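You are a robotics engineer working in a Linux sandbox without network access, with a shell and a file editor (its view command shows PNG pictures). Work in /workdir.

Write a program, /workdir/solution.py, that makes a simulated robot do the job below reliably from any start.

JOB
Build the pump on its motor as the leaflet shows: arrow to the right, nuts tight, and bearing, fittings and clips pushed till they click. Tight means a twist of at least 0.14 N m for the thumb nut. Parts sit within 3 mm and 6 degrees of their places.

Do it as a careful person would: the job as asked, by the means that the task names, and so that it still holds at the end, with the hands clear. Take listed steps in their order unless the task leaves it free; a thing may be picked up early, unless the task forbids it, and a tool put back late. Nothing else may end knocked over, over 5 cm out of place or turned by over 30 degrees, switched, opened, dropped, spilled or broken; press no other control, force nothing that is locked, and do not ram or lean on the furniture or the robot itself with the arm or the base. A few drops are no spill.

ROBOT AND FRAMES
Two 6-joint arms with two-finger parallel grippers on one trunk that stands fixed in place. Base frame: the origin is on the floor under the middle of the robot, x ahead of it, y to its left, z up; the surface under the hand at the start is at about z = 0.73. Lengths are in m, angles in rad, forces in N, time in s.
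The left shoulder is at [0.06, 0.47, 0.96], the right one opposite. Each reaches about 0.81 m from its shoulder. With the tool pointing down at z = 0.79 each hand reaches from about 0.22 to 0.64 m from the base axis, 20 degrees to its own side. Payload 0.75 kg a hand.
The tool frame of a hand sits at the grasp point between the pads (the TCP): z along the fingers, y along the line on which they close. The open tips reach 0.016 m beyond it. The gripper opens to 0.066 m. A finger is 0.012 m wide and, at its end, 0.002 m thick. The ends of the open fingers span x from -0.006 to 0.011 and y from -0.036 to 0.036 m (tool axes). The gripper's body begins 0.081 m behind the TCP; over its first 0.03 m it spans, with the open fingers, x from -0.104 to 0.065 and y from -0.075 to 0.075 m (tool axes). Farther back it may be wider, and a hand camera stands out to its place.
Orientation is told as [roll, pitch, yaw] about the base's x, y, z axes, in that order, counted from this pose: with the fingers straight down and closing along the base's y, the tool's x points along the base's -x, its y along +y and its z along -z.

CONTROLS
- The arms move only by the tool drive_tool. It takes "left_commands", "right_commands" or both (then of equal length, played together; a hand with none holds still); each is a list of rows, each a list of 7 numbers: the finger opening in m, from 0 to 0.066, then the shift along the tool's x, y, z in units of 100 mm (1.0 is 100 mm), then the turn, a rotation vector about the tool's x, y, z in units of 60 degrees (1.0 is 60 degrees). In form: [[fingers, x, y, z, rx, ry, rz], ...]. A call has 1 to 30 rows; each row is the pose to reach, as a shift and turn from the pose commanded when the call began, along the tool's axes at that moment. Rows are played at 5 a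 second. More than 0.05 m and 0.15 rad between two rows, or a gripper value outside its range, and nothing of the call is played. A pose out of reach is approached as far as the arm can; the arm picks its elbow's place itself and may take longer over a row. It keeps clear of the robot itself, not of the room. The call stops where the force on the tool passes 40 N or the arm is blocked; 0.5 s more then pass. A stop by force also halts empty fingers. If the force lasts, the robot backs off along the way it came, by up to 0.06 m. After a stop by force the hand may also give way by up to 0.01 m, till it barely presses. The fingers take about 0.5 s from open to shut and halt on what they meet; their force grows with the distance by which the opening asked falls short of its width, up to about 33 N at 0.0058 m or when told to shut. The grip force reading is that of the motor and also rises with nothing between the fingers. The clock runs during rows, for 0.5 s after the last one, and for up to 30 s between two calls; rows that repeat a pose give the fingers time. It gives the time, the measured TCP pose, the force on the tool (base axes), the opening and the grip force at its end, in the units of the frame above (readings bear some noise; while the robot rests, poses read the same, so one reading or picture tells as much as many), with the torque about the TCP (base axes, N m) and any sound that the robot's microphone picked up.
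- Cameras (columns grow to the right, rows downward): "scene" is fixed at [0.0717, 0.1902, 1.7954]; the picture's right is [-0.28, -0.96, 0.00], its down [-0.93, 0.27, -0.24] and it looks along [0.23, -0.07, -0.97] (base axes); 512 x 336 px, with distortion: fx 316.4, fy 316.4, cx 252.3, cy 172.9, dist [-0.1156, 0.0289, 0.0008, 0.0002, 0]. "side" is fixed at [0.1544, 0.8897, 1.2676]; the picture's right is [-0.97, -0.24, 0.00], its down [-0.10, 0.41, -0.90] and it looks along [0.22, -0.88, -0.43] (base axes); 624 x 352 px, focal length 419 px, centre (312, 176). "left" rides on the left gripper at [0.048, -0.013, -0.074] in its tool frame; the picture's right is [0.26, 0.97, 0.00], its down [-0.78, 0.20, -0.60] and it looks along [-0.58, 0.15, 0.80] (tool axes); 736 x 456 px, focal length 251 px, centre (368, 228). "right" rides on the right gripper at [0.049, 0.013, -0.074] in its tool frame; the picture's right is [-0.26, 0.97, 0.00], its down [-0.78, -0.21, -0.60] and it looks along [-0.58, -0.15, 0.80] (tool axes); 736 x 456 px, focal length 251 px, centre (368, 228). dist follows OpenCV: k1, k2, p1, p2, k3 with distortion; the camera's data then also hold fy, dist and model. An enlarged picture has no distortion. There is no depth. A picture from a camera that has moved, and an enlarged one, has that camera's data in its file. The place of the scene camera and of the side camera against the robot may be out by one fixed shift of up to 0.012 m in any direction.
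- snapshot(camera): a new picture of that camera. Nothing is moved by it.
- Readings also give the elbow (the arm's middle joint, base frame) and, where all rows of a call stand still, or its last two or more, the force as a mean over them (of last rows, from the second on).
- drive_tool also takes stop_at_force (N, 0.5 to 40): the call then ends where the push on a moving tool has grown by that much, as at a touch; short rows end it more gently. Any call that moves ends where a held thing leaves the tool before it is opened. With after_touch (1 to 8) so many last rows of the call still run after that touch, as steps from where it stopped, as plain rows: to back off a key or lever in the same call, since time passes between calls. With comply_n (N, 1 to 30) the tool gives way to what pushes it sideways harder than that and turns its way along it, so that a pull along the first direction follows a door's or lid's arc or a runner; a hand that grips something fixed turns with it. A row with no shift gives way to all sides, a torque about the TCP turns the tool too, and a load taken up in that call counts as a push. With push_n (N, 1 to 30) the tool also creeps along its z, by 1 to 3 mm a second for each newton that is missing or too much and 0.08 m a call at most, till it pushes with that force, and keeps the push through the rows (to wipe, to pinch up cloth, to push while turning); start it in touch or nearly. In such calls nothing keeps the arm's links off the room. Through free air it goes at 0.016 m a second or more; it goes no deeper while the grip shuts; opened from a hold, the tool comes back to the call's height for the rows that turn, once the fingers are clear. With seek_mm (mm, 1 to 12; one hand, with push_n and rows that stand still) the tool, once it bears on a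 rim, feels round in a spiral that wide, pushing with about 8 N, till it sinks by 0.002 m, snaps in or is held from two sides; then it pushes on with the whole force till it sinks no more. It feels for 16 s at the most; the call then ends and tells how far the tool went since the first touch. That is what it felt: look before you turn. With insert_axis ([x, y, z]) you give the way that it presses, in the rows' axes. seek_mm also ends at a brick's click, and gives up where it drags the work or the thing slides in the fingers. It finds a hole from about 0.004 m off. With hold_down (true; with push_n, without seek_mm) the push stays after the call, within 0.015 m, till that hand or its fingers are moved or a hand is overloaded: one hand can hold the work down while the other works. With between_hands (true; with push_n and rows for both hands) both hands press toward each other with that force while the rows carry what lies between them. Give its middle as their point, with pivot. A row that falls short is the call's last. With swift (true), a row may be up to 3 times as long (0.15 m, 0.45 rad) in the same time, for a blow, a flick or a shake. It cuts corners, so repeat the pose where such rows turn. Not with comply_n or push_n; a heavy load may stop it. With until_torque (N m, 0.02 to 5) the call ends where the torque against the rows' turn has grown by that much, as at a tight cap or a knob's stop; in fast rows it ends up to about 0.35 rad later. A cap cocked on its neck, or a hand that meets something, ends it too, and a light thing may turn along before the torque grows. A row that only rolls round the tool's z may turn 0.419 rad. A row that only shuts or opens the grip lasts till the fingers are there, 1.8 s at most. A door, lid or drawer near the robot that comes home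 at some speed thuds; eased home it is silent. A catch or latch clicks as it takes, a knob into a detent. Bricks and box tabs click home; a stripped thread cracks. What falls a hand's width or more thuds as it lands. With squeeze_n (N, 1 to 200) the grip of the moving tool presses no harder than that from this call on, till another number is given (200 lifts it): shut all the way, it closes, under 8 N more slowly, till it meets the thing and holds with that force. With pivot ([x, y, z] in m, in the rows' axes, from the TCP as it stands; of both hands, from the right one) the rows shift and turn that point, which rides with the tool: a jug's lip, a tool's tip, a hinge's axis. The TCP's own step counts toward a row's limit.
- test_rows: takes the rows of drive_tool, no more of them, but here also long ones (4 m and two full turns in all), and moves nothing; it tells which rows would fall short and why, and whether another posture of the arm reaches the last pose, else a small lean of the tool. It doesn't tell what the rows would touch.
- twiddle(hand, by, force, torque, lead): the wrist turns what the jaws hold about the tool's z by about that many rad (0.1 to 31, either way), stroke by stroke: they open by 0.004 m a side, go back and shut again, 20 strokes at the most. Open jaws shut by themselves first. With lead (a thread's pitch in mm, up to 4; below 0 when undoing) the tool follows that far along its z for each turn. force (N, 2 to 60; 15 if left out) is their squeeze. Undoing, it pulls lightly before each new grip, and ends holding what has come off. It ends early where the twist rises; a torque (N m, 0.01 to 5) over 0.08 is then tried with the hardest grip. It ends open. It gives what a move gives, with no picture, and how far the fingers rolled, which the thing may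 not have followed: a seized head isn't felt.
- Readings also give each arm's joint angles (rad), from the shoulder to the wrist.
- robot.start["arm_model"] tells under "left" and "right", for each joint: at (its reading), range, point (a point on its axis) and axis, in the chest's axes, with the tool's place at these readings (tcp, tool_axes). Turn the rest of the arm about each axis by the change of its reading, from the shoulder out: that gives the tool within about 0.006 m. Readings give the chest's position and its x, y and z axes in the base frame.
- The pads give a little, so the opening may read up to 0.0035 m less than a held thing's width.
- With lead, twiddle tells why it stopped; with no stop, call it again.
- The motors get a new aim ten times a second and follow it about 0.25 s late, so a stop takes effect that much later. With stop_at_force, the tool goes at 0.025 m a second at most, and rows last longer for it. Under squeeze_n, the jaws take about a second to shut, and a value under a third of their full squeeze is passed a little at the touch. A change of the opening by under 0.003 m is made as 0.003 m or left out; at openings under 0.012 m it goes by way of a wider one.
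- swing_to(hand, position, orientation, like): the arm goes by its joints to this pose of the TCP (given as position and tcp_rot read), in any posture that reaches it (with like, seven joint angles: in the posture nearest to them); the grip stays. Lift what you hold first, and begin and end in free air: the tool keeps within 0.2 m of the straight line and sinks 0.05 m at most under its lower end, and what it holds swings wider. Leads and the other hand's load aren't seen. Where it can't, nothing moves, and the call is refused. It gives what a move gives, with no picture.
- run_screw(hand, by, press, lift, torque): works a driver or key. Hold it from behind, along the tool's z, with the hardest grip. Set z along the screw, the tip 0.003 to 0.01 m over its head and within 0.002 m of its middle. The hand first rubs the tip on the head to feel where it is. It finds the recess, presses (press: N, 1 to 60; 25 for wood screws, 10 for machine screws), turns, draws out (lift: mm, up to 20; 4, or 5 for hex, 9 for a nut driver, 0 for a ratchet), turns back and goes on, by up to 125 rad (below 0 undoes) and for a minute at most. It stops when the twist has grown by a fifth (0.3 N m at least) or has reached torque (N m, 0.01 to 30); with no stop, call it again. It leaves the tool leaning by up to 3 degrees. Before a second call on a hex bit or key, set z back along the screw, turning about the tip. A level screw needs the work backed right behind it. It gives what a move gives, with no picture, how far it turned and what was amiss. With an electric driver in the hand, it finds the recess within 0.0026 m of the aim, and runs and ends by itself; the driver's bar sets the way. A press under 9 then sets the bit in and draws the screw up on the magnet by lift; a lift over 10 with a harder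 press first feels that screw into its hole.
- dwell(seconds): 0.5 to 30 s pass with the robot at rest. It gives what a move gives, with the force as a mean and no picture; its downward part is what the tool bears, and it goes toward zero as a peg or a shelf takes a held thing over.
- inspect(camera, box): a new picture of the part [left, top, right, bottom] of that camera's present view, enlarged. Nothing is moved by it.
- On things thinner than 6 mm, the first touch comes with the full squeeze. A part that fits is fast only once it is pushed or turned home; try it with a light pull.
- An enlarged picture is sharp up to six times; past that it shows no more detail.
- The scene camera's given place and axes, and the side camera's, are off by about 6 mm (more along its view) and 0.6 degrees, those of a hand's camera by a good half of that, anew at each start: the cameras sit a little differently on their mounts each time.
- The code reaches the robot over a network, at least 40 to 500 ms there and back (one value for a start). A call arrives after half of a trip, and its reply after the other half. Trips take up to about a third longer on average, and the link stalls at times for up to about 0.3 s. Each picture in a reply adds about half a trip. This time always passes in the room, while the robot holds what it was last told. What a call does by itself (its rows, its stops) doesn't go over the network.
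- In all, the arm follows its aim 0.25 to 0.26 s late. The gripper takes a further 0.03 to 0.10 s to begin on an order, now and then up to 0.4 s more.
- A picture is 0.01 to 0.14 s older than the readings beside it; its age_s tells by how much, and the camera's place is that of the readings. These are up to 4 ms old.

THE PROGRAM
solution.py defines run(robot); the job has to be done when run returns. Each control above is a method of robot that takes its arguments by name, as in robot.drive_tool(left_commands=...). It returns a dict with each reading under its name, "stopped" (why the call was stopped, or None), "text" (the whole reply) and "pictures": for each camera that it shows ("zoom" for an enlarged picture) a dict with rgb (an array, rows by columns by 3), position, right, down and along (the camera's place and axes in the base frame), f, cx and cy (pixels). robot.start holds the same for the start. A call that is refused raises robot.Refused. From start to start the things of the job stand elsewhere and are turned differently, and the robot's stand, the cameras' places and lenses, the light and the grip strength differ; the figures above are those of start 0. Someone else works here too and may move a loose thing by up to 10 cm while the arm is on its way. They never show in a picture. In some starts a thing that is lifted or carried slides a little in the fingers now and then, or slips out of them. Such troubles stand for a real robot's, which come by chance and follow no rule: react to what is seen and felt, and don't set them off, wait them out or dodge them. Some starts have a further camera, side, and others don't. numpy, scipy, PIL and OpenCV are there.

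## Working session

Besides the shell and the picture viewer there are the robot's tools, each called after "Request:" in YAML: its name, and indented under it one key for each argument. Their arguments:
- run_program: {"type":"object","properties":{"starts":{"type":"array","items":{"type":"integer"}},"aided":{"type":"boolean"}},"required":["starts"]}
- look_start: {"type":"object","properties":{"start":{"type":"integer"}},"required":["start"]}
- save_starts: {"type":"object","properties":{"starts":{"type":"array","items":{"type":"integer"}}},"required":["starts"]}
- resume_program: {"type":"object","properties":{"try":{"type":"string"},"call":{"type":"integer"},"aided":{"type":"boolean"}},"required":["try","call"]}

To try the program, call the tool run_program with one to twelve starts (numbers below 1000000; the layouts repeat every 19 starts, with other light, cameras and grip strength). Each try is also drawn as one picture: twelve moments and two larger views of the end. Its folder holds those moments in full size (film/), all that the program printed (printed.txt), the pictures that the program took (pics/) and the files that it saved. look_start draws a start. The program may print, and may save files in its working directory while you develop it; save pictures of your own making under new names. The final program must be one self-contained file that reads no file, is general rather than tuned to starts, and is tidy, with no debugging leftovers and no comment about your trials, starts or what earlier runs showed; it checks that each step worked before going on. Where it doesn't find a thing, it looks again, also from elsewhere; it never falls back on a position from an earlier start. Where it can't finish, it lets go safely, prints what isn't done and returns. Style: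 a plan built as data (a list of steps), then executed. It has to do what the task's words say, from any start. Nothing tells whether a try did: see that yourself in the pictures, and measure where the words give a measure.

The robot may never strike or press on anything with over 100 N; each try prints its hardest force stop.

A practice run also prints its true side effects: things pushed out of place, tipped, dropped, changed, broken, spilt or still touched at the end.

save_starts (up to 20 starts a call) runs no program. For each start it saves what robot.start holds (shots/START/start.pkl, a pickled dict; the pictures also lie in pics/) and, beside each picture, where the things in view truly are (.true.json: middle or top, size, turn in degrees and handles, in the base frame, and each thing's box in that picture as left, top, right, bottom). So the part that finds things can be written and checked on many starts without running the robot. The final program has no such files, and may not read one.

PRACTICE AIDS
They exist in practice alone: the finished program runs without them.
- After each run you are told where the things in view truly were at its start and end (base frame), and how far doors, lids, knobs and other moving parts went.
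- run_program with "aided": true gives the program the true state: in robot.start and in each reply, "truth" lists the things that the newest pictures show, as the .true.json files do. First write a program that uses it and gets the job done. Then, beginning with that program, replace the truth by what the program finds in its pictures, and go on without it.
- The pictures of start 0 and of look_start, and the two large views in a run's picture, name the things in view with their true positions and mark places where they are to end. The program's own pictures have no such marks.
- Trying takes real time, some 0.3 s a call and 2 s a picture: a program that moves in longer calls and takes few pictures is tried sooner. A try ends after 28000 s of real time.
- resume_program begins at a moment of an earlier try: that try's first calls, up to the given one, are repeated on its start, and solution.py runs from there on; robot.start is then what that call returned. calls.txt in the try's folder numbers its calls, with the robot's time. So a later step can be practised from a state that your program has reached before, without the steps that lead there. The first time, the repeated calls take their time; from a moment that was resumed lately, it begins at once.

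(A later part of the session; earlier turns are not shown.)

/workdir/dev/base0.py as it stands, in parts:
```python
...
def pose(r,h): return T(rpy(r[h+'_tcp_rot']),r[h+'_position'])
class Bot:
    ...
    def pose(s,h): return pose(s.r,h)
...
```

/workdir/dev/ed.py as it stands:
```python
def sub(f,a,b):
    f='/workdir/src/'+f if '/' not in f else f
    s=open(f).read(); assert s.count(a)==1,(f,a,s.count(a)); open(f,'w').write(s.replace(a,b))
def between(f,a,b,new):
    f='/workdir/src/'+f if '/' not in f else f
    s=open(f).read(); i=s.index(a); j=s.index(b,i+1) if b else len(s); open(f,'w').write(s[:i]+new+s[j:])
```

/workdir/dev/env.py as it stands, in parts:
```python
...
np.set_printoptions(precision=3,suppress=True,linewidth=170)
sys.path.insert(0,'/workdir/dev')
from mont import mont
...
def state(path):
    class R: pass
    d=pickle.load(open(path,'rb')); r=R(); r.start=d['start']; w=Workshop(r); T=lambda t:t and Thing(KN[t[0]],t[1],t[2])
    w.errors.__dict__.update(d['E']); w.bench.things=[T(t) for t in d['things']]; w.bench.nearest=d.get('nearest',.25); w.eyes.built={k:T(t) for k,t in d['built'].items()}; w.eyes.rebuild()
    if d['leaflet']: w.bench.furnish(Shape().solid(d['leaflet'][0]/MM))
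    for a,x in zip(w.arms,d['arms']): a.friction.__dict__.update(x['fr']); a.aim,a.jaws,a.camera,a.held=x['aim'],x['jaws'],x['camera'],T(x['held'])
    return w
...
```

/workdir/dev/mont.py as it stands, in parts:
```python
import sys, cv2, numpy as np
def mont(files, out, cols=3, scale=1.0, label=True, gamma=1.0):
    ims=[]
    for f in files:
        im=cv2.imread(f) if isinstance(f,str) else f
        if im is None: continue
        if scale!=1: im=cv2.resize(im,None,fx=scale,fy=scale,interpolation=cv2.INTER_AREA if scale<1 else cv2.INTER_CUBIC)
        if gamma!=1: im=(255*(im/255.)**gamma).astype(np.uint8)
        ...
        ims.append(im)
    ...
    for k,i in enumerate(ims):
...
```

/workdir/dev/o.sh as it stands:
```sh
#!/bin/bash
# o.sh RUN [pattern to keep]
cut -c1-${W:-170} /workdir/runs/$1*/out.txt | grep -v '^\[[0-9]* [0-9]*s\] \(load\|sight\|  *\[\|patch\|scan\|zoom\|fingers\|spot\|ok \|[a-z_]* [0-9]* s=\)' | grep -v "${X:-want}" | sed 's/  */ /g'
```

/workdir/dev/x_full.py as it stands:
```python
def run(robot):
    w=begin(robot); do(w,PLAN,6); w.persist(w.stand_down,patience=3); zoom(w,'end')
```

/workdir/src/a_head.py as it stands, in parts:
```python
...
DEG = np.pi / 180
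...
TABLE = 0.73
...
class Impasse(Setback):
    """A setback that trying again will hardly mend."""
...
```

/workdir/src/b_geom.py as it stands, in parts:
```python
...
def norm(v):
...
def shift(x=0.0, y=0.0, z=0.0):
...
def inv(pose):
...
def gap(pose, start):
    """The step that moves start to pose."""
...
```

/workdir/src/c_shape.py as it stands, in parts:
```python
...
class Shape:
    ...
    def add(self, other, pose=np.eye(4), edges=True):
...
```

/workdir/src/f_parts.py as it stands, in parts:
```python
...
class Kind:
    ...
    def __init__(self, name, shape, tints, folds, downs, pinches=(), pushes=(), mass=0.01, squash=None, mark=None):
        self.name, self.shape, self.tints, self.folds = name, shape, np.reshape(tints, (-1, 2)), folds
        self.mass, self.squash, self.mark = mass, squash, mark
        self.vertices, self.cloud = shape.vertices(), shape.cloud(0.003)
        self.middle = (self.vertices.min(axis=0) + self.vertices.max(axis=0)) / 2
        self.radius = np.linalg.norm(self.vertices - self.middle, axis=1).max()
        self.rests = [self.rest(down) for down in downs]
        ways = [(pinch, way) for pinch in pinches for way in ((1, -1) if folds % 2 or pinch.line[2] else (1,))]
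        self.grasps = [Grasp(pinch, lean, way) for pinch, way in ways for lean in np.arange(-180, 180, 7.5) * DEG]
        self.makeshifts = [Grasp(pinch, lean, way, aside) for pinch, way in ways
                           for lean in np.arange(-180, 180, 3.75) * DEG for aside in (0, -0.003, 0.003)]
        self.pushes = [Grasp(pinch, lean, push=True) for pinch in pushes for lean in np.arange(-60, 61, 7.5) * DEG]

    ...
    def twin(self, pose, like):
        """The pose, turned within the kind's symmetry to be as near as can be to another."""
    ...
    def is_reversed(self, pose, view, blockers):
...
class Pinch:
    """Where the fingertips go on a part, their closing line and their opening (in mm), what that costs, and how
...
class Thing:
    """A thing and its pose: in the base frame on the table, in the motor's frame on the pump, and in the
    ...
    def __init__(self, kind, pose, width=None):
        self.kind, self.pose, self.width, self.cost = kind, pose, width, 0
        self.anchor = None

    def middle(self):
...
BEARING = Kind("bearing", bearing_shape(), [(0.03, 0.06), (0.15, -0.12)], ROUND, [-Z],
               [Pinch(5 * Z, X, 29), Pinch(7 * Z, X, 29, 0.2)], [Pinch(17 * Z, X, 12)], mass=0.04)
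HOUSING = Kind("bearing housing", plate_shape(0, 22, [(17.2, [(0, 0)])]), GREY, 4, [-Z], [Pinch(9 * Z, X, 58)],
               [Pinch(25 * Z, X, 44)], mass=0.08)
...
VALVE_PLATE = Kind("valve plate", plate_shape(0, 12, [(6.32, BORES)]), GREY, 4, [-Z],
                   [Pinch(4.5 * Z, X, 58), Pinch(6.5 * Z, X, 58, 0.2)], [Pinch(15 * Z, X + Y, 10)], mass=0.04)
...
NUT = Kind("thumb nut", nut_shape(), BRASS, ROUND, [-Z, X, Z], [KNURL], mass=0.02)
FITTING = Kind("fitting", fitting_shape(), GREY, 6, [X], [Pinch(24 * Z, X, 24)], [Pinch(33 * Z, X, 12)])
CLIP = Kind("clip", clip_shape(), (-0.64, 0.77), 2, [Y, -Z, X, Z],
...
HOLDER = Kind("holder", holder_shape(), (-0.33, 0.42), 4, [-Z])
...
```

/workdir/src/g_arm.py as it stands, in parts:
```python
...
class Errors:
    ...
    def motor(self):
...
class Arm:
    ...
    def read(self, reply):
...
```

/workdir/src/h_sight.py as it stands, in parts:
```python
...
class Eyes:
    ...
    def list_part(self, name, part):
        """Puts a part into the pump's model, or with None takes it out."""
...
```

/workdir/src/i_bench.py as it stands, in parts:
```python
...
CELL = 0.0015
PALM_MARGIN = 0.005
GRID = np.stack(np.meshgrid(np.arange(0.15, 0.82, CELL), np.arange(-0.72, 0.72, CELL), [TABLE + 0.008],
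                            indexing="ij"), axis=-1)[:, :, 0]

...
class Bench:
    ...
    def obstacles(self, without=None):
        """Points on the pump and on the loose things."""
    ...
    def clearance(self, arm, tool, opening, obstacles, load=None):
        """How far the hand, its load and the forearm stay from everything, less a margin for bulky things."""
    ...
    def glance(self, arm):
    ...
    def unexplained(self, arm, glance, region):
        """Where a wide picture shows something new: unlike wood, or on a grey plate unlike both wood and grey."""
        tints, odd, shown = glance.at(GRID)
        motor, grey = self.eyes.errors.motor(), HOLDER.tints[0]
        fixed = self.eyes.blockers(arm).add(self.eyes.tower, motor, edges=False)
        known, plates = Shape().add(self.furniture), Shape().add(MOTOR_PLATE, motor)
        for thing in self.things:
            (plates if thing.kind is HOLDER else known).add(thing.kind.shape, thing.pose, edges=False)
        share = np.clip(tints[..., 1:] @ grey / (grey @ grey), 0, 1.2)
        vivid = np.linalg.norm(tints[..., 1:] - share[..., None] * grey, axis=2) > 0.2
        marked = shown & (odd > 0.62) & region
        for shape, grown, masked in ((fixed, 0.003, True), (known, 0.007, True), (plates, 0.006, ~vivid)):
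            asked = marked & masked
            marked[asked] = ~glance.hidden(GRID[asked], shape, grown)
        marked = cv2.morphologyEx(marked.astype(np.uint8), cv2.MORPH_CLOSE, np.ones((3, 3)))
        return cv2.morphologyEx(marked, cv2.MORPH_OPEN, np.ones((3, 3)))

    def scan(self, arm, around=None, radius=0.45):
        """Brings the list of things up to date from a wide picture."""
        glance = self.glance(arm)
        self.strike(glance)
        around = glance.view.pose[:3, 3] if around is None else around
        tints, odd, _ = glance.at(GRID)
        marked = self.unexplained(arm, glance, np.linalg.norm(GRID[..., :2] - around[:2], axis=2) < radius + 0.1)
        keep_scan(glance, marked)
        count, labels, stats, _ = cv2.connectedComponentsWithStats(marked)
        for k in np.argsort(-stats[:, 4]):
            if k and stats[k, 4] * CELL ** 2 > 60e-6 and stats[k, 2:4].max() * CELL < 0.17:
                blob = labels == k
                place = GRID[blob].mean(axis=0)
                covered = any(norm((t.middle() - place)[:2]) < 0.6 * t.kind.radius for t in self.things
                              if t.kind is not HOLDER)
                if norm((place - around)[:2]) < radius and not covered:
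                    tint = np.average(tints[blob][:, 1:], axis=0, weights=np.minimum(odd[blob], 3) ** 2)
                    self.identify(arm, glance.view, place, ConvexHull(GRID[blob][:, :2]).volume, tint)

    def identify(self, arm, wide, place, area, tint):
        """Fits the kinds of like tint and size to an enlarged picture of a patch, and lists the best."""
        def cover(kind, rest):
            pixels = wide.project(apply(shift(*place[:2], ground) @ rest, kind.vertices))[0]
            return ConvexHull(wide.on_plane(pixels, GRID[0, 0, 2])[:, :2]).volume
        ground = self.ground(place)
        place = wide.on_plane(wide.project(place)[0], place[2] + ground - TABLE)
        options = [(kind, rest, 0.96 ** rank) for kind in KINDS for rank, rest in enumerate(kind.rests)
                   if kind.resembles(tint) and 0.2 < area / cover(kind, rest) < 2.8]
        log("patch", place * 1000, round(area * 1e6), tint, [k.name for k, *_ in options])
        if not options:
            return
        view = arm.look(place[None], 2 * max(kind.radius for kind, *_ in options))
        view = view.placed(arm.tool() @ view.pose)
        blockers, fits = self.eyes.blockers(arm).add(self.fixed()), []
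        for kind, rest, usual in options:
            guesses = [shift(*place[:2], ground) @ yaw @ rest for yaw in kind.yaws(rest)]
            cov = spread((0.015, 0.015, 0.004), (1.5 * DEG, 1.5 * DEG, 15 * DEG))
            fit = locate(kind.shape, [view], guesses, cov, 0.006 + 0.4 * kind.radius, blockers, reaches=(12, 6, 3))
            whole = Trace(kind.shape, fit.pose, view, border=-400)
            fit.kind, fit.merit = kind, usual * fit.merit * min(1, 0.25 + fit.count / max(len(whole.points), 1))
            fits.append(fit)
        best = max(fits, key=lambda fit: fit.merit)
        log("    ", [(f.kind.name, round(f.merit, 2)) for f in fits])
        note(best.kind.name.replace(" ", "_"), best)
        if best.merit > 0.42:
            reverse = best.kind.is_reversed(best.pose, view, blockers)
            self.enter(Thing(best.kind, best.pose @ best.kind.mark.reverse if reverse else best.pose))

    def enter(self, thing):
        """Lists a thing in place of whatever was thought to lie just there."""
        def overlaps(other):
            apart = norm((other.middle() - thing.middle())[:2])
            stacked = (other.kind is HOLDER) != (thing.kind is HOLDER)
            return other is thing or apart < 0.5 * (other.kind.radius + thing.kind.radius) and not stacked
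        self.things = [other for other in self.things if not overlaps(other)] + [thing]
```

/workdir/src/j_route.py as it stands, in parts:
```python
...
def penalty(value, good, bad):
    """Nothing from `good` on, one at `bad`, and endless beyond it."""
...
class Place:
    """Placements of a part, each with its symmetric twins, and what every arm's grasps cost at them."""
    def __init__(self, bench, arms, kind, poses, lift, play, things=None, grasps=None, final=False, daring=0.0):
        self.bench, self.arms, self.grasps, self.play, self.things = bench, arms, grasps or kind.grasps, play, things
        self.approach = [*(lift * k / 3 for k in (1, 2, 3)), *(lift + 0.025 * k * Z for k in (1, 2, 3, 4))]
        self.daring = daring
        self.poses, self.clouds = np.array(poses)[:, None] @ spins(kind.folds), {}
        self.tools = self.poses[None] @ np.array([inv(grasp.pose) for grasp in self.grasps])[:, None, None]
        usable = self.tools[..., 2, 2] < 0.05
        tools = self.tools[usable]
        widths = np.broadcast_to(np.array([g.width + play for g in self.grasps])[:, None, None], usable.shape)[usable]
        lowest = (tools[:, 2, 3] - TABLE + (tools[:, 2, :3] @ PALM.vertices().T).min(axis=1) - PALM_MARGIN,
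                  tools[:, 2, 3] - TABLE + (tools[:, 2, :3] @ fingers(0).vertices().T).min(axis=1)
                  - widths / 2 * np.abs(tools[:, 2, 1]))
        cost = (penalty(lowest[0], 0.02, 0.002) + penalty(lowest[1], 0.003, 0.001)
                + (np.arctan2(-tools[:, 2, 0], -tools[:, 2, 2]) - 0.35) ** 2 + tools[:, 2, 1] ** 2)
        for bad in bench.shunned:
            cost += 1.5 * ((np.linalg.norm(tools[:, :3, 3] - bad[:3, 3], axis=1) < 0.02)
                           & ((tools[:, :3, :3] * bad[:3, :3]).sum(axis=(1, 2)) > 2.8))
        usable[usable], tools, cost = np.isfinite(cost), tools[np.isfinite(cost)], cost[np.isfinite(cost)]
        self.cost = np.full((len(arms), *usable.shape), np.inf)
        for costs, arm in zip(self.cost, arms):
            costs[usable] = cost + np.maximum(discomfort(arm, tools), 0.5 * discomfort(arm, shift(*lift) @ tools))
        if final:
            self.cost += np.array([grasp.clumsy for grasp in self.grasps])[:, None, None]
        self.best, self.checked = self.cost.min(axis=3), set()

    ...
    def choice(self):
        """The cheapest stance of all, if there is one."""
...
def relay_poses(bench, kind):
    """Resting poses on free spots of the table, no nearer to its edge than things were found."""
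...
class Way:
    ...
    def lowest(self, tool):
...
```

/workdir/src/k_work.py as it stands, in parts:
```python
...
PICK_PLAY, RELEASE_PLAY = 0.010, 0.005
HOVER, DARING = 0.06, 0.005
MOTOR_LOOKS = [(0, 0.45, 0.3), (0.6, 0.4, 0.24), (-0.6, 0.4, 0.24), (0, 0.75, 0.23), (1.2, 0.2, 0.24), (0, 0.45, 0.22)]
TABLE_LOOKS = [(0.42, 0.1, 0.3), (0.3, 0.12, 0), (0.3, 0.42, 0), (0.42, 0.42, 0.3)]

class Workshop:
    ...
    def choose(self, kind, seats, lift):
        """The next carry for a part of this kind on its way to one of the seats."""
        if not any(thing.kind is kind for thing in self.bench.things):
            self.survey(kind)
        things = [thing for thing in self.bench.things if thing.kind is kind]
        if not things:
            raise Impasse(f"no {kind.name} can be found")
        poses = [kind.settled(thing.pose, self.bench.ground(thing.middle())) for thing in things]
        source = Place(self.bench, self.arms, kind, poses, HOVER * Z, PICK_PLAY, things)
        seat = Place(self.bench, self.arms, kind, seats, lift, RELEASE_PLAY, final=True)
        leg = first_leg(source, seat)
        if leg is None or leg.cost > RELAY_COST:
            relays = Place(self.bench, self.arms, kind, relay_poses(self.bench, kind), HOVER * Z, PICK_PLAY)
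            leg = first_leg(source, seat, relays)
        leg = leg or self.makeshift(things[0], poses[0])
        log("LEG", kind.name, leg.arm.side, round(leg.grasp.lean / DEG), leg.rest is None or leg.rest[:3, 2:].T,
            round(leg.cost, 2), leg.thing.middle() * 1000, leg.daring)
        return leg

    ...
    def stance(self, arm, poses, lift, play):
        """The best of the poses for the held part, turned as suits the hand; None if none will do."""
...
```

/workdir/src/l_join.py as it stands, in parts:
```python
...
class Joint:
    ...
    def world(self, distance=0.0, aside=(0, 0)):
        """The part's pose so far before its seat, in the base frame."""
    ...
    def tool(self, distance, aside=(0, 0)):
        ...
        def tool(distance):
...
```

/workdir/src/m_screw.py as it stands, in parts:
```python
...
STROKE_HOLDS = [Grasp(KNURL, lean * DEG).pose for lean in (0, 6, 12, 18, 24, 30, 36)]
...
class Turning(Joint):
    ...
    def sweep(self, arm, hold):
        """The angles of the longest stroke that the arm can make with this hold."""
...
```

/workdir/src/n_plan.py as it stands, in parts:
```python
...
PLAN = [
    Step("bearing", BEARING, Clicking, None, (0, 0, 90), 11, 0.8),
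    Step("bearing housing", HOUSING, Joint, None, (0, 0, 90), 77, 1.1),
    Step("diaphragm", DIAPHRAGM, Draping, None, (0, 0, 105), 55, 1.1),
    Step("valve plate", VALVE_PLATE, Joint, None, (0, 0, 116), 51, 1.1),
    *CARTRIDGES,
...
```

```bash
cd /workdir; cat > /tmp/e4.py <<'EOF'
import sys; sys.path.insert(0,'/workdir/dev')
from ed import *
sub('k_work.py','TABLE_LOOKS = [(0.42, 0.1, 0.3), (0.3, 0.12, 0), (0.3, 0.42, 0), (0.42, 0.42, 0.3)]',
 'TABLE_LOOKS = [(0.42, 0.1, 0.3), (0.3, 0.12, 0), (0.3, 0.2, -0.3), (0.3, 0.42, 0), (0.42, 0.42, 0.3)]')
sub('k_work.py','''        if not things:
            raise Impasse(f"no {kind''','''        if not things:
            for thing in self.bench.things:
                thing.sure = False
            raise Impasse(f"no {kind''')
sub('f_parts.py','        self.anchor = None\n','        self.anchor, self.sure = None, True\n')
sub('i_bench.py','''        for thing in self.things:
            (plates if thing.kind is HOLDER else known).add(thing.kind.shape, thing.pose, edges=False)
''','''        for thing in self.things:
            if thing.sure:
                (plates if thing.kind is HOLDER else known).add(thing.kind.shape, thing.pose, edges=False)
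''')
between('i_bench.py','        for k in np.argsort(-stats[:, 4]):','    def identify','''
        def explain(cells):
            place = GRID[cells].mean(axis=0)
            covered = any(norm((t.middle() - place)[:2]) < 0.6 * t.kind.radius for t in self.things
                          if t.sure and t.kind is not HOLDER)
            if covered or norm((place - around)[:2]) > radius:
                return True
            tint = np.average(tints[cells][:, 1:], axis=0, weights=np.minimum(odd[cells], 3) ** 2)
            return self.identify(arm, glance.view, place, ConvexHull(GRID[cells][:, :2]).volume, tint)
        for k in np.argsort(-stats[:, 4]):
            area, blob = stats[k, 4] * CELL ** 2, labels == k
            if k and area > 60e-6 and stats[k, 2:4].max() * CELL < 0.17 and not explain(blob) and area > 400e-6:
                offsets = GRID - GRID[blob].mean(axis=0)
                half = offsets @ np.linalg.svd(offsets[blob], full_matrices=False)[2][0] > 0
                explain(blob & half)
                explain(blob & ~half)

''')
sub('i_bench.py','''"""Brings the list of things up to date from a wide picture."""''','''"""Brings the list of things up to date from a wide picture. A patch that fits nothing may be two things."""''')
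sub('i_bench.py','''of a patch, and lists the best."""''','''of a patch, and lists the best if it is good."""''')
sub('i_bench.py','''        if not options:
            return
''','''        if not options:
            return False
''')
between('i_bench.py','        if best.merit > 0.42:','    def enter','''        if best.merit < 0.48:
            return False
        kind = best.kind
        thing = Thing(kind, best.pose @ kind.mark.reverse if kind.is_reversed(best.pose, view, blockers) else best.pose)
        thing.sure = best.merit > 0.62
        for other in self.things:
            if other.kind is kind and np.all(np.abs(gap(kind.twin(thing.pose, other.pose), other.pose)) < SAME_POSE):
                thing, other.sure = other, True
        self.enter(thing)
        return True

''')
sub('i_bench.py','PALM_MARGIN = 0.005\n','PALM_MARGIN = 0.005\nSAME_POSE = np.repeat([0.012, 15 * DEG], 3)\n')
EOF
python3 /tmp/e4.py; cat > dev/t56.py <<'EOF'
exec(open('/workdir/dev/env.py').read())
def lean(tool): return f'{np.arctan2(-tool[2,0],-tool[2,2])/DEG:.0f}'
log=lambda *a:None
which=eval(sys.argv[1])
for path in sys.argv[2:]:
    w=state(path+'/state_survey.pkl'); b=w.bench; out=[]; t0=time.time(); s=int(path.split('start')[1])
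    if s==20: b.things.append(Thing(BEARING,shift(.194,.088,TABLE)))
    if s==21: [setattr(t,'kind',HOUSING) for t in b.things if t.kind is VALVE_PLATE and t.middle()[0]>.5]
    for i,step in enumerate(PLAN):
        if step.name in w.eyes.built: continue
        j=step.joint(w,step); k=step.kind; th=[t for t in b.things if t.kind is k]; leg=None
        if not th: out.append(k.name+':MISSING'); w.eyes.list_part(step.name,Thing(k,j.place)); continue
        if i in which:
          txt=k.name.split()[-1][:3]+':'; seats=w.errors.motor()@j.places@shift(z=j.short); lift=j.world()[:3,2]*j.lead
          for n in range(4):
            try: leg=w.choose(k,seats,lift)
            except Setback as e: txt+='FAIL'; leg=None; break
            txt+=f'{leg.arm.side[0]}{lean(leg.pick)}'
            if leg.daring: txt+=f'!DARE{b.clearance(leg.arm,leg.pick,leg.grasp.width+.01,b.obstacles(leg.thing))*1000:.1f}'
            if leg.rest is None:
                a=leg.arm; a.held=Thing(k,leg.grasp.pose,leg.grasp.width); b.things.remove(leg.thing); pose=w.stance(a,seats,lift,RELEASE_PLAY)
                if pose is None: txt+='~'; leg.rest=w.stance(a,relay_poses(b,k),HOVER*Z,PICK_PLAY)
                else:
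                    T=pose@inv(leg.grasp.pose); txt+=f'>{lean(T)}'+(f'={leg.cost:.0f}' if leg.cost>3.5 else '')
                    r=min(b.clearance(a,T,leg.grasp.width+o,b.obstacles()) for o in (.005,-.002))*1000
                    if r<2: txt+=f'c{r:.1f}'
                a.held=None; b.things.append(leg.thing)
                if pose is not None: break
            leg.thing.pose=leg.rest; txt+='>>'
          if k is NUT and leg:
            txt+=f'[{len(j.sweep(leg.arm,leg.grasp.pose))*7}'; w.eyes.list_part(step.name,Thing(k,j.place))
            txt+=f' {max(len(j.sweep(a,H)) for a in w.arms for H in STROKE_HOLDS)*7}]'
          out.append(txt)
        t=leg.thing if leg else th[0]
        if t in b.things: b.things.remove(t)
        w.eyes.list_part(step.name,Thing(k,j.place))
        if i in which and k.pushes:
            c=Place(b,w.arms,k,[j.world()],.02*j.world()[:3,2],PICK_PLAY,grasps=k.pushes).choice()
            if c is None: out.append('(NOPUSH)')
    print(s,s%19,w.errors.motor()[:2,3].round(2),' '.join(out),f'{time.time()-t0:.0f}s',flush=True)
EOF
cd runs; (timeout 550 python3 ../dev/t56.py 'range(30)' 045_start2[0-3] 044_start0 037_start10 037_start15 > ../dev/o1.txt 2>&1 &  timeout 550 python3 ../dev/t56.py 'range(30)' 045_start2[4-7] 044_start12 037_start16 > ../dev/o2.txt 2>&1; wait); cat ../dev/o1.txt ../dev/o2.txt
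```

```text
20 1 [ 0.41 -0.11] bea:l38>37 hou:l38>37 dia:l15>>r15>15 pla:l38>37 car:r15>15 car:r15>15 car:l22>>r15>15 car:l-8>82=4c1.1 cov:r15>15 nut:r15>15[273 336] nut:r15>15[329 336] nut:r15>15[336 336] nut:r15>15[336 336] fit:r-0>0 (NOPUSH) fit:l8>7 (NOPUSH) cli:r-38>>r7>7 cli:r15>>l-38>>r7>7 31s
21 2 [0.46 0.15] bea:l37>38 hou:l15>15 dia:l8>8 pla:l0>0 car:l15>15 car:l15>15 car:l15>15 car:l8>7 cov:r8>>l15>15 nut:l23>23[266 336] nut:l15>15[336 336] nut:l15>15[329 343] nut:l30>30[203 336] fit:l8>7 (NOPUSH) fit:l8>8 (NOPUSH) cli:r-38>>l7>8 cli:r38>>r-38>>l7>8 27s
22 3 [0.41 0.  ] bea:l38>38 hou:r15>15 dia:l-7>-8 pla:l15>15 car:l23>23 car:l15>15 car:l30>30 car:l-30>60 cov:r-15>-15 nut:l22>23[168 168] nut:l15>15[147 336] nut:r15>15[133 336] nut:r15>15[154 168] fit:r0>-0 (NOPUSH) fit:l0>0 (NOPUSH) cli:r-30>>r7>7 cli:r15>>l-38>>l7>7 24s
23 4 [0.51 0.  ] bea:l38>37 hou:r38>38 dia:l45>45c1.4 pla:l38>37 car:l52>52=4c1.9 car:l30>30 car:l45>45c0.8 car:l30>30c1.4 cov:l15>>r38>38 nut:r38>37[70 98] nut:r22>22[105 133] nut:r30>30[84 133] nut:r30>30[84 98] fit:r-0>0 (NOPUSH) fit:l-0>-0 (NOPUSH) cli:r-37>>r23>22c0.5 cli:r15>>r-38>>l23>22c1.2 17s
0 0 [0.46 0.  ] bea:r38>37 hou:l22>23 dia:l23>23c1.8 pla:l22>23 car:l30>30 car:l22>22 car:l30>30c1.9 car:r38>>r-30>60 cov:l30>30 nut:l23>23[119 140] nut:r15>15[154 168] nut:r22>22[112 168] nut:r23>22[119 140] fit:r8>7 (NOPUSH) fit:l-8>-7c1.8 (NOPUSH) cli:r-37>>r7>7 cli:r-38>>l15>15c2.0 19s
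10 10 [ 0.4 -0.1] bea:l38>38 hou:r15>15 dia:r8>7 pla:l38>38 car:r15>15 car:r23>22 car:r38>37 car:l30>30c1.4 cov:r-7>-7=4 nut:r15>15[280 336] nut:r15>15[336 336] nut:r15>15[336 336] nut:r15>15[336 336] fit:r-0>-0 (NOPUSH) fit:l8>8 (NOPUSH) cli:r-38>>r-0>-0 cli:r8>>r-38>>r7>7 30s
15 15 [ 0.51 -0.2 ] bea:r38>38 hou:r15>15 dia:r7>7 pla:l30>>r-0>-0 car:r15>15 car:r15>15 car:r30>30 car:r45!DARE-3.4>45c1.7 cov:r15>15 nut:r15>15[224 336] nut:r15>15[336 336] nut:r15>15[336 336] nut:r15>15[280 336] fit:r-0>-0 (NOPUSH) fit:l-0>>r8>7 (NOPUSH) cli:r-38>>r7>7 cli:r-37>>r7>7 30s
24 5 [ 0.46 -0.05] bea:l37>37 hou:l38>38 dia:r15>15 pla:l30>30 car:l45>45 car:l30>30 car:l15>>r15>15 car:l30>30c1.4 cov:l38>38 nut:l30>30[84 140] nut:r15>15[231 336] nut:r15>15[161 168] nut:r15>15[161 168] fit:r0>-0 (NOPUSH) fit:l0>0 (NOPUSH) cli:r-30>>r7>7 cli:r-38>>r23>22c1.2 19s
25 6 [ 0.46 -0.05] bea:l38>38 hou:r15>15 dia:r15>15 pla:l38>38 car:r22>22 car:l30>30 car:l23>>r15>15 car:r45>>r7>7 cov:r15>15 nut:r23>22[126 140] nut:r15>15[231 343] nut:r15>15[161 168] nut:r15>15[161 168] fit:r-0>-0 (NOPUSH) fit:l0>0 (NOPUSH) cli:r-38>>r7>8 cli:r-37>>r23>23c1.2 18s
26 7 [ 0.41 -0.1 ] bea:l38>37 hou:r30>30 dia:r-0>0 pla:l45>45 car:r15>15 car:r7>7 car:r45>45 car:l30>30c1.4 cov:r-7>-7 nut:r15>15[259 343] nut:r15>15[329 343] nut:r15>15[336 336] nut:r15>15[336 336] fit:r0>0 (NOPUSH) fit:l8>7 (NOPUSH) cli:r-37>>r7>7 cli:r49!DARE0.7~>>r-38>>r7>7 30s
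27 8 [0.41 0.1 ] bea:r38>37 hou:l15>15 dia:l-0>0 pla:l0>0 car:l8>8 car:l15>15 car:l15>15 car:l8>8 cov:r22>>l15>15 nut:l15>15[336 336] nut:l15>15[336 336] nut:r38>37[77 336] nut:r30>30[70 336] fit:l8>8 (NOPUSH) fit:r0>>l-0>0 (NOPUSH) cli:l45>>l7>7 clip:MISSING 27s
12 12 [0.46 0.16] bea:l38>37 hou:l15>15 dia:l23>22c1.9 pla:l-0>-0 car:l15>15 car:l15>15 car:l-30>60 car:l-34!DARE-0.9>-34c0.9 cov:r30>>l15>15 nut:l15>15[336 336] nut:l15>15[336 336] nut:l15>15[329 343] nut:l38>38[203 336] fit:l8>8 (NOPUSH) fit:l8>7 (NOPUSH) cli:r15>>l7>7 cli:r-38>>l7>7 31s
16 16 [ 0.41 -0.1 ] bea:l37>37 hou:r15>15 dia:r15>15 pla:l38>37 car:r15>15 car:r15>15 car:r15>15 car:r52>>r-30>60 cov:r15>15 nut:r15>15[252 336] nut:r8>7[329 336] nut:r15>15[336 336] nut:r15>15[336 336] fit:r-0>0 (NOPUSH) fit:l8>7 (NOPUSH) cli:r-37>>r7>7 cli:r-38>>r7>7 28s
```

```bash
cd /workdir; cat > /tmp/e5.py <<'EOF'
import sys; sys.path.insert(0,'/workdir/dev')
from ed import *
sub('f_parts.py','[Pinch(33 * Z, X, 12)])','[Pinch(33 * Z, X, 17.5)])')
sub('f_parts.py','np.arange(-60, 61, 7.5)','np.arange(-67.5, 68, 7.5)')
between('j_route.py','        cost = (penalty(lowest[0]','        for bad in','''        lean = np.arctan2(-tools[:, 2, 0], -tools[:, 2, 2])
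        cost = (penalty(lowest[0], 0.02, 0.002) + penalty(lowest[1], 0.003, 0.001) + (lean - 0.35) ** 2
                + tools[:, 2, 1] ** 2 + 15 * final * np.maximum(np.abs(lean) - 0.73, 0) ** 2)
''')
EOF
python3 /tmp/e5.py; cd runs; (timeout 550 python3 ../dev/t56.py '[4,5,6,7,20,21]' 045_start2[0-3] 044_start0  > ../dev/o1.txt 2>&1 &  timeout 550 python3 ../dev/t56.py '[4,5,6,7,20,21]' 044_start12 037_start16 037_start15 045_start2[67] > ../dev/o2.txt 2>&1; wait); cat ../dev/o1.txt ../dev/o2.txt; cd ..; dev/build.sh hook.py x_a.py x_full.py
```

```text
20 1 [ 0.41 -0.11] car:r15>15 car:r15>15 car:l22>>r15>15 car:l-30>60=6 fit:r-0>0 fit:l8>7 11s
21 2 [0.46 0.15] car:l15>15 car:l15>15 car:l15>15 car:l8>7 fit:l8>7 fit:l8>8 8s
22 3 [0.41 0.  ] car:l23>23 car:l15>15 car:l30>30 car:l37>-52=4 fit:r0>-0 fit:l0>0 6s
23 4 [0.51 0.  ] car:l-38>-37=4c0.5 car:l30>30 car:l15>>r30>30 car:l30>30c1.4 fit:r-0>0 fit:l-0>-0 4s
0 0 [0.46 0.  ] car:l30>30 car:l22>22 car:l30>30c1.9 car:r38>>r38>-52 fit:r8>7 fit:l-8>-7c1.8 6s
12 12 [0.46 0.16] car:l15>15 car:l15>15 car:l45>-45 car:l-34!DARE-0.9>-34c0.9 fit:l8>8 fit:l8>7 12s
16 16 [ 0.41 -0.1 ] car:r15>15 car:r15>15 car:r15>15 car:r52>>r38>-52=4 fit:r-0>0 fit:l8>7 10s
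15 15 [ 0.51 -0.2 ] car:r15>15 car:r15>15 car:r30>30 car:r45!DARE-3.4>45c1.7 fit:r-0>-0 fit:l-0>>r8>7 15s
26 7 [ 0.41 -0.1 ] car:r15>15 car:r7>7 car:r45>45 car:l30>30c1.4 fit:r0>0 fit:l8>7 9s
27 8 [0.41 0.1 ] car:l8>8 car:l15>15 car:l15>15 car:l8>8 fit:l8>8 fit:r0>>l-0>0 clip:MISSING 8s
2397 solution.py
```

Request:
run_program:
  starts: [23,34]
  aided: true

```text
start 23: the program ran to its end; ended at 491 s after 339 calls; force stops 0; side effects: none; picture: runs/046_start23/film.png
truly, at the start (base frame, m): bearing housing middle [0.342, -0.119, 0.741], turned 2.0 degrees; pump diaphragm middle [0.64, 0.094, 0.735], turned 116.0 degrees; valve plate middle [0.312, 0.301, 0.736], turned -9.0 degrees; valve cartridge middle [0.329, 0.112, 0.739], turned 136.0 degrees; valve cartridge middle [0.441, 0.159, 0.739], turned -33.0 degrees; valve cartridge middle [0.429, 0.127, 0.739], turned 125.0 degrees; valve cartridge middle [0.524, 0.309, 0.739], turned -94.0 degrees; pump cover middle [0.354, -0.006, 0.745], turned 90.0 degrees; drive bearing middle [0.419, 0.035, 0.737], turned 3.0 degrees; thumb nut middle [0.555, -0.116, 0.737], turned -78.0 degrees; thumb nut middle [0.473, -0.258, 0.737], turned -101.0 degrees; thumb nut middle [0.468, -0.112, 0.737], turned -173.0 degrees; thumb nut middle [0.6, -0.127, 0.737], turned -61.0 degrees; port fitting middle [0.385, 0.41, 0.742], turned 109.0 degrees; port clip middle [0.534, -0.193, 0.737], turned 86.0 degrees; port fitting middle [0.42, -0.183, 0.742], turned 119.0 degrees
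truly, at the end (base frame, m): bearing housing middle [0.511, 0.001, 0.833], turned -90.0 degrees; pump diaphragm middle [0.506, 0.001, 0.896], turned 99.0 degrees; valve plate middle [0.312, 0.301, 0.736], turned -9.0 degrees; valve cartridge middle [0.329, 0.112, 0.739], turned 136.0 degrees; valve cartridge middle [0.441, 0.159, 0.739], turned -33.0 degrees; valve cartridge middle [0.429, 0.127, 0.739], turned 125.0 degrees; valve cartridge middle [0.524, 0.309, 0.739], turned -94.0 degrees; pump cover middle [0.354, -0.006, 0.745], turned 90.0 degrees; drive bearing middle [0.51, 0.0, 0.829], turned 61.0 degrees; thumb nut middle [0.555, -0.116, 0.737], turned -78.0 degrees; thumb nut middle [0.473, -0.258, 0.737], turned -101.0 degrees; thumb nut middle [0.468, -0.112, 0.737], turned -173.0 degrees; thumb nut middle [0.6, -0.127, 0.737], turned -61.0 degrees; port fitting middle [0.385, 0.41, 0.742], turned 109.0 degrees; port clip middle [0.534, -0.193, 0.737], turned 86.0 degrees; port fitting middle [0.42, -0.183, 0.742], turned 119.0 degrees

start 34: the program ran to its end; ended at 2586 s after 1368 calls; force stops 0; side effects: none; picture: runs/046_start34/film.png
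truly, at the start (base frame, m): bearing housing middle [0.333, -0.119, 0.741], turned 80.0 degrees; pump diaphragm middle [0.654, -0.39, 0.735], turned -88.0 degrees; valve plate middle [0.667, 0.196, 0.736], turned 155.0 degrees; valve cartridge middle [0.36, -0.024, 0.739], turned -173.0 degrees; valve cartridge middle [0.544, -0.166, 0.749], turned 5.0 degrees; valve cartridge middle [0.441, -0.101, 0.739], turned -62.0 degrees; valve cartridge middle [0.324, 0.156, 0.739], turned -132.0 degrees; pump cover middle [0.391, -0.562, 0.745], turned -124.0 degrees; drive bearing middle [0.302, -0.048, 0.737], turned 118.0 degrees; thumb nut middle [0.36, -0.259, 0.737], turned 48.0 degrees; thumb nut middle [0.326, -0.385, 0.737], turned 95.0 degrees; thumb nut middle [0.613, -0.307, 0.737], turned 62.0 degrees; thumb nut middle [0.551, -0.357, 0.737], turned -125.0 degrees; port fitting middle [0.437, 0.215, 0.742], turned 90.0 degrees; port clip middle [0.5, -0.374, 0.737], turned -22.0 degrees; port fitting middle [0.407, -0.379, 0.742], turned 115.0 degrees
truly, at the end (base frame, m): bearing housing middle [0.509, -0.201, 0.833], turned 90.0 degrees; pump diaphragm middle [0.509, -0.201, 0.842], turned -180.0 degrees; valve plate middle [0.51, -0.2, 0.854], turned 91.0 degrees; valve cartridge middle [0.526, -0.2, 0.862], turned -128.0 degrees; valve cartridge middle [0.494, -0.2, 0.861], turned 134.0 degrees; valve cartridge middle [0.509, -0.184, 0.861], turned -92.0 degrees; valve cartridge middle [0.51, -0.217, 0.861], turned 178.0 degrees; pump cover middle [0.509, -0.2, 0.875], turned -90.0 degrees; drive bearing middle [0.51, -0.2, 0.829], turned 125.0 degrees; thumb nut middle [0.488, -0.178, 0.897], turned 84.0 degrees; thumb nut middle [0.532, -0.222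, 0.897], turned 77.0 degrees; thumb nut middle [0.532, -0.178, 0.897], turned 157.0 degrees; thumb nut middle [0.488, -0.222, 0.897], turned 35.0 degrees; port fitting middle [0.509, -0.143, 0.874], turned 0.0 degrees; port clip middle [0.509, -0.16, 0.882], turned 91.0 degrees; port fitting middle [0.509, -0.258, 0.874], turned 0.0 degrees
```

```bash
cd /workdir; X='want\|mark\|BEND\|   J \|twist\|miss\|grip\|held\| tip \| read \|SAVED\|pushed\|STROKES' W=130 dev/o.sh 046_start34 | grep -v STEP | tail -90; echo; X='want\|mark\|BEND' W=150 dev/o.sh 046_start23 | awk '/STEP diaphragm/,0' | head -50
```

```text
[45 63s] leaflet [ 728.02 -264.93 0. ] 78.43314198032022
[111 162s] EXTRA clip [ 575.36 -494.27 732.82]
[111 162s] EXTRA holder [440.85 72.67 735.57]
[111 164s] LEG bearing right 38 True 1.51 [303.59 -43.31 736.94] 0.0
[143 218s] ROBOT drive_tool None [('heard', 'snap')]
[147 223s] CHECK bearing [ 0.16 -0.13 0.62 -0.3 -0.31 0. ]
[148 224s] LEG bearing housing right 15 True 0.11 [ 333.86 -114.14 740.9 ] 0.0
[176 269s] CHECK bearing housing [ 0.84 0.69 0.48 -0.34 -0.05 -0.05]
[177 270s] LEG diaphragm right 7 True 0.48 [ 652.05 -390.84 735.92] 0.0
[211 326s] CHECK diaphragm [-0.47 -0.14 0.69 0. -0.2 -0.23]
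[212 327s] LEG valve plate left 30 [[ 0. 0. 1. ]
 [ 0.33 -0.11 0.73]] 2.58 [668.93 194.9 736.23] 0.0
[234 367s] LEG valve plate right 0 True 0.27 [ 325.57 -105.78 738.24] 0.0
[273 435s] CHECK valve plate [-0.91 -0.73 1.25 -0.06 -0.08 0.11]
[274 436s] LEG cartridge right 15 True 0.07 [361.83 -18.91 738.13] 0.0
[305 506s] CHECK cartridge 1 [ 0.36 1.41 3.17 -2.78 -1. 0. ]
[305 508s] PUSH right 0.0 0.002
[327 558s] CHECK cartridge 1 [ 0.17 0.12 0.2 0.2 -0.11 0. ]
[328 559s] LEG cartridge right 15 True 0.08 [ 438.58 -100.29 738.19] 0.0
[349 597s] CHECK cartridge 2 [ 0.76 -0.3 3.86 0.54 -0.2 0. ]
[349 599s] PUSH right 0.0 0.002
[371 655s] CHECK cartridge 2 [ 0.22 -0.16 -1.38 -0.94 0.06 -0. ]
[372 657s] LEG cartridge right 30 True 1.05 [327.39 162.72 738.77] 0.0
[396 730s] CHECK cartridge 3 [ 0.31 -0.18 3.32 0.1 0.16 0. ]
[396 732s] PUSH right 0.0 0.002
[414 788s] CHECK cartridge 3 [ 0.41 -0.41 -0.68 0.01 0.7 0. ]
[415 796s] LEG cartridge right 45 True 0.0 [ 542.05 -165.97 747.58] 0.005
[433 834s] SETBACK the cartridge isn't in the fingers
[436 838s] ROBOT drive_tool stopped in row 6 (right hand): the arm was blocked; the commanded pose is now the measured one []
[436 838s] SETBACK the right arm was stopped on its way
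[444 854s] LEG cartridge right -98 True 0.0 [572.13 -98.95 733.57] 0.005
[464 896s] LEG cartridge right -90 [[ 1. 0. 0. ]
 [ 0.32 -0.1 0.74]] 5.79 [ 346.89 -316.47 736.14] 0.0
[481 925s] LEG cartridge right 52 True 3.41 [327.86 -94.15 735.72] 0.0
[513 1001s] CHECK cartridge 4 [ 0.79 0.07 4.1 0.13 -1.65 -0. ]
[513 1004s] PUSH right 0.0 0.002
[531 1051s] CHECK cartridge 4 [ 0.29 -0.26 -1.01 -0.15 -0.13 -0. ]
[533 1052s] CHECK cartridge 1 [ 0.33 -0.04 1.34 0.88 0.08 -0. ]
[538 1061s] CHECK cartridge 2 [ 0.01 -0.48 -0.53 -0.5 -0.46 -0. ]
[540 1062s] CHECK cartridge 3 [ 0.22 -0.48 -0.34 -0.44 -0.5 0. ]
[541 1063s] LEG cover right 15 True 0.2 [ 387.39 -561.45 745.19] 0.0
[581 1135s] CHECK cover [-0.12 0.02 1.26 1.73 -0.01 0.02]
[582 1136s] LEG thumb nut right 15 True 0.02 [ 609.62 -307.79 736.02] 0.0
[607 1180s] SETBACK the thumb nut 1 can't be turned on its stud
[698 1506s] TIGHT [0. 0. 0. 0. 0. 0.15 0.26] 6.202777777777777
[699 1507s] CHECK thumb nut 1 [ 0.33 0.15 -3.53 -0.34 -4.15 0. ]
[700 1508s] LEG thumb nut right 15 True 0.04 [ 548.68 -357.9 735.25] 0.0
[805 1760s] TIGHT [0. 0. 0. 0. 0. 0.2 0.28] 6.2416666666666645
[806 1761s] CHECK thumb nut 2 [-0.21 -0.02 -2.41 -0.28 -0.42 0. ]
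[807 1762s] LEG thumb nut right 15 True 0.13 [ 360.24 -256.15 734.37] 0.0
[819 1776s] SETBACK the thumb nut isn't in the fingers
[825 1782s] LEG thumb nut right 15 True 0.13 [ 358.2 -257.48 737.12] 0.0
[921 2035s] TIGHT [0. 0. 0. 0. 0. 0.24 0.26] 6.3777777777777755
[922 2036s] CHECK thumb nut 3 [-0.37 0.31 -2.55 -0.54 -0.13 0. ]
[923 2037s] LEG thumb nut right 15 True 0.16 [ 324.07 -381.4 735.2 ] 0.0
[949 2076s] SETBACK the thumb nut 4 can't be turned on its stud
[959 2093s] SETBACK the thumb nut 4 can't be turned on its stud
[1049 2345s] TIGHT [0. 0. 0. 0. 0. 0.24 0.23] 6.358333333333331
[1050 2346s] CHECK thumb nut 4 [-0.15 0.3 -2.92 -0.42 -4.19 0. ]
[1070 2401s] TIGHT [0.21 0.2 ] 6.31111111111111
[1071 2402s] CHECK thumb nut 1 [-0.18 0.48 -3.15 -1.06 -4.02 0. ]
[1093 2460s] TIGHT [0.26 0.23] 6.31111111111111
[1094 2462s] CHECK thumb nut 2 [-0.12 0.29 -2.26 0.62 -0.11 -0. ]
[1114 2517s] TIGHT [0.2 0.18] 6.31111111111111
[1115 2518s] CHECK thumb nut 3 [-0.36 0.48 -2.62 -0.35 -0.34 0. ]
[1139 2576s] TIGHT [0.18 0.15] 6.31111111111111
[1140 2577s] CHECK thumb nut 4 [ 0.08 0.31 -2.15 -0.47 -1.17 -0. ]
[1141 2578s] LEG fitting right -90 True 0.65 [ 404.46 -374.4 744.08] 0.0
[1175 2653s] ROBOT drive_tool None [('heard', 'snap')]
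[1179 2661s] CHECK fitting 1 [ 0.84 -0.76 0.27 0.04 0.31 -0.34]
[1180 2662s] LEG fitting left -90 [[-0.26 0.97 0. ]
 [ 0.33 0.08 0.74]] 3.72 [435.71 213.6 743.58] 0.0
[1197 2686s] LEG fitting right 98 True 0.74 [325.51 103.8 742.8 ] 0.0
[1252 2804s] ROBOT drive_tool None [('heard', 'snap')]
[1256 2812s] CHECK fitting 2 [-0.59 0.36 0.4 0.44 0.37 -0.12]
[1257 2813s] LEG clip right 52 [[ 0. 0. 1. ]
 [ 0.33 -0.1 0.73]] 4.42 [ 575.36 -494.27 732.82] 0.0
[1276 2852s] LEG clip right 7 True 0.64 [324.96 -94.93 748.07] 0.0
[1307 2913s] ROBOT drive_tool None [('heard', 'snap')]
[1311 2922s] CHECK clip 1 [-0.07 -0.22 -0.22 -0.26 -0.37 0.07]
[1312 2924s] LEG clip right 52 [[ 0. 0. 1. ]
 [ 0.33 -0.1 0.73]] 4.66 [ 498.56 -376.23 733.76] 0.0
[1331 2960s] LEG clip right 7 True 0.6 [325.38 -96.2 746.09] 0.0
[1361 3029s] ROBOT drive_tool None [('heard', 'snap')]
[1365 3038s] CHECK clip 2 [-0.72 0.16 1.22 -0.39 -0.44 0.9 ]

[172 246s] STEP diaphragm
[172 246s] LEG diaphragm left 45 True 3.41 [643.1 94.41 734.83] 0.0
[179 257s] miss [17.52 -1.01 17.84]
[181 259s] miss [ 0.33 -1.32 1.77]
[183 260s] miss [-0.94 -0.67 -1.47]
[185 262s] miss [2.28 0.26 0.73]
[186 263s] grip 0.0562 0.8
[188 266s] held [-0.59 -0.02 1.66 0.49 -0.47 -0.01] [ 1.71 0.26 2.37 0.3 -0.12 0.09]
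[190 272s] J [-0.3 -0.2 72.6 -0.1 0.1 -0. ] F [ 1. -1. -1.] [([0.51, 0.002, 0.916], 90.0, 0)]
[192 275s] J [-0.4 0.4 59.7 0. 0. -0.1] F [ 4. -2. -0.] [([0.509, 0.003, 0.903], 90.0, 1)]
[194 278s] J [ 0.5 -0.7 53.3 -0.6 0.4 -0.7] F [ 0. -1. 1.] [([0.511, 0.002, 0.897], 90.0, 0)]
[196 280s] J [ 2. -1. 53.4 -0.5 0.7 -0.1] F [ 1. -1. 2.] [([0.512, 0.001, 0.896], 90.0, 1)]
[198 283s] J [ 2.8 1.6 59.2 -0.1 -0. -0.1] F [ 2. -1. -0.] [([0.513, 0.002, 0.902], 90.0, 0)]
[200 285s] J [ 0.7 0.5 59.8 0.3 0. 0.2] F [ 1. -1. -1.] [([0.511, 0.001, 0.902], 91.0, 0)]
[202 289s] J [ 0.2 1.1 51.5 12.5 -1.6 -0.1] F [ 2. -1. -1.] [([0.51, 0.0, 0.892], 91.0, 8)]
[204 293s] J [-2.2 -0.8 6.9 0.1 0.2 -0.1] F [-0. -0. -0.] [([0.51, 0.001, 0.888], 90.0, 14)]
[208 299s] ROBOT drive_tool stopped in row 8 (left hand): the arm was blocked (hand on something outside); the commanded pose is now the measured o
[208 299s] SETBACK the left arm was stopped on its way
[209 300s] SAVED setback1 call 209 clock None
[227 341s] SETBACK the diaphragm isn't seen in its place
[228 342s] SAVED setback2 call 228 clock None
[272 405s] SETBACK no diaphragm can be found
[273 405s] SAVED setback3 call 273 clock None
[336 481s] SETBACK no diaphragm can be found
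[337 481s] SAVED setback4 call 337 clock None
[337 481s] FAILED no diaphragm can be found
```

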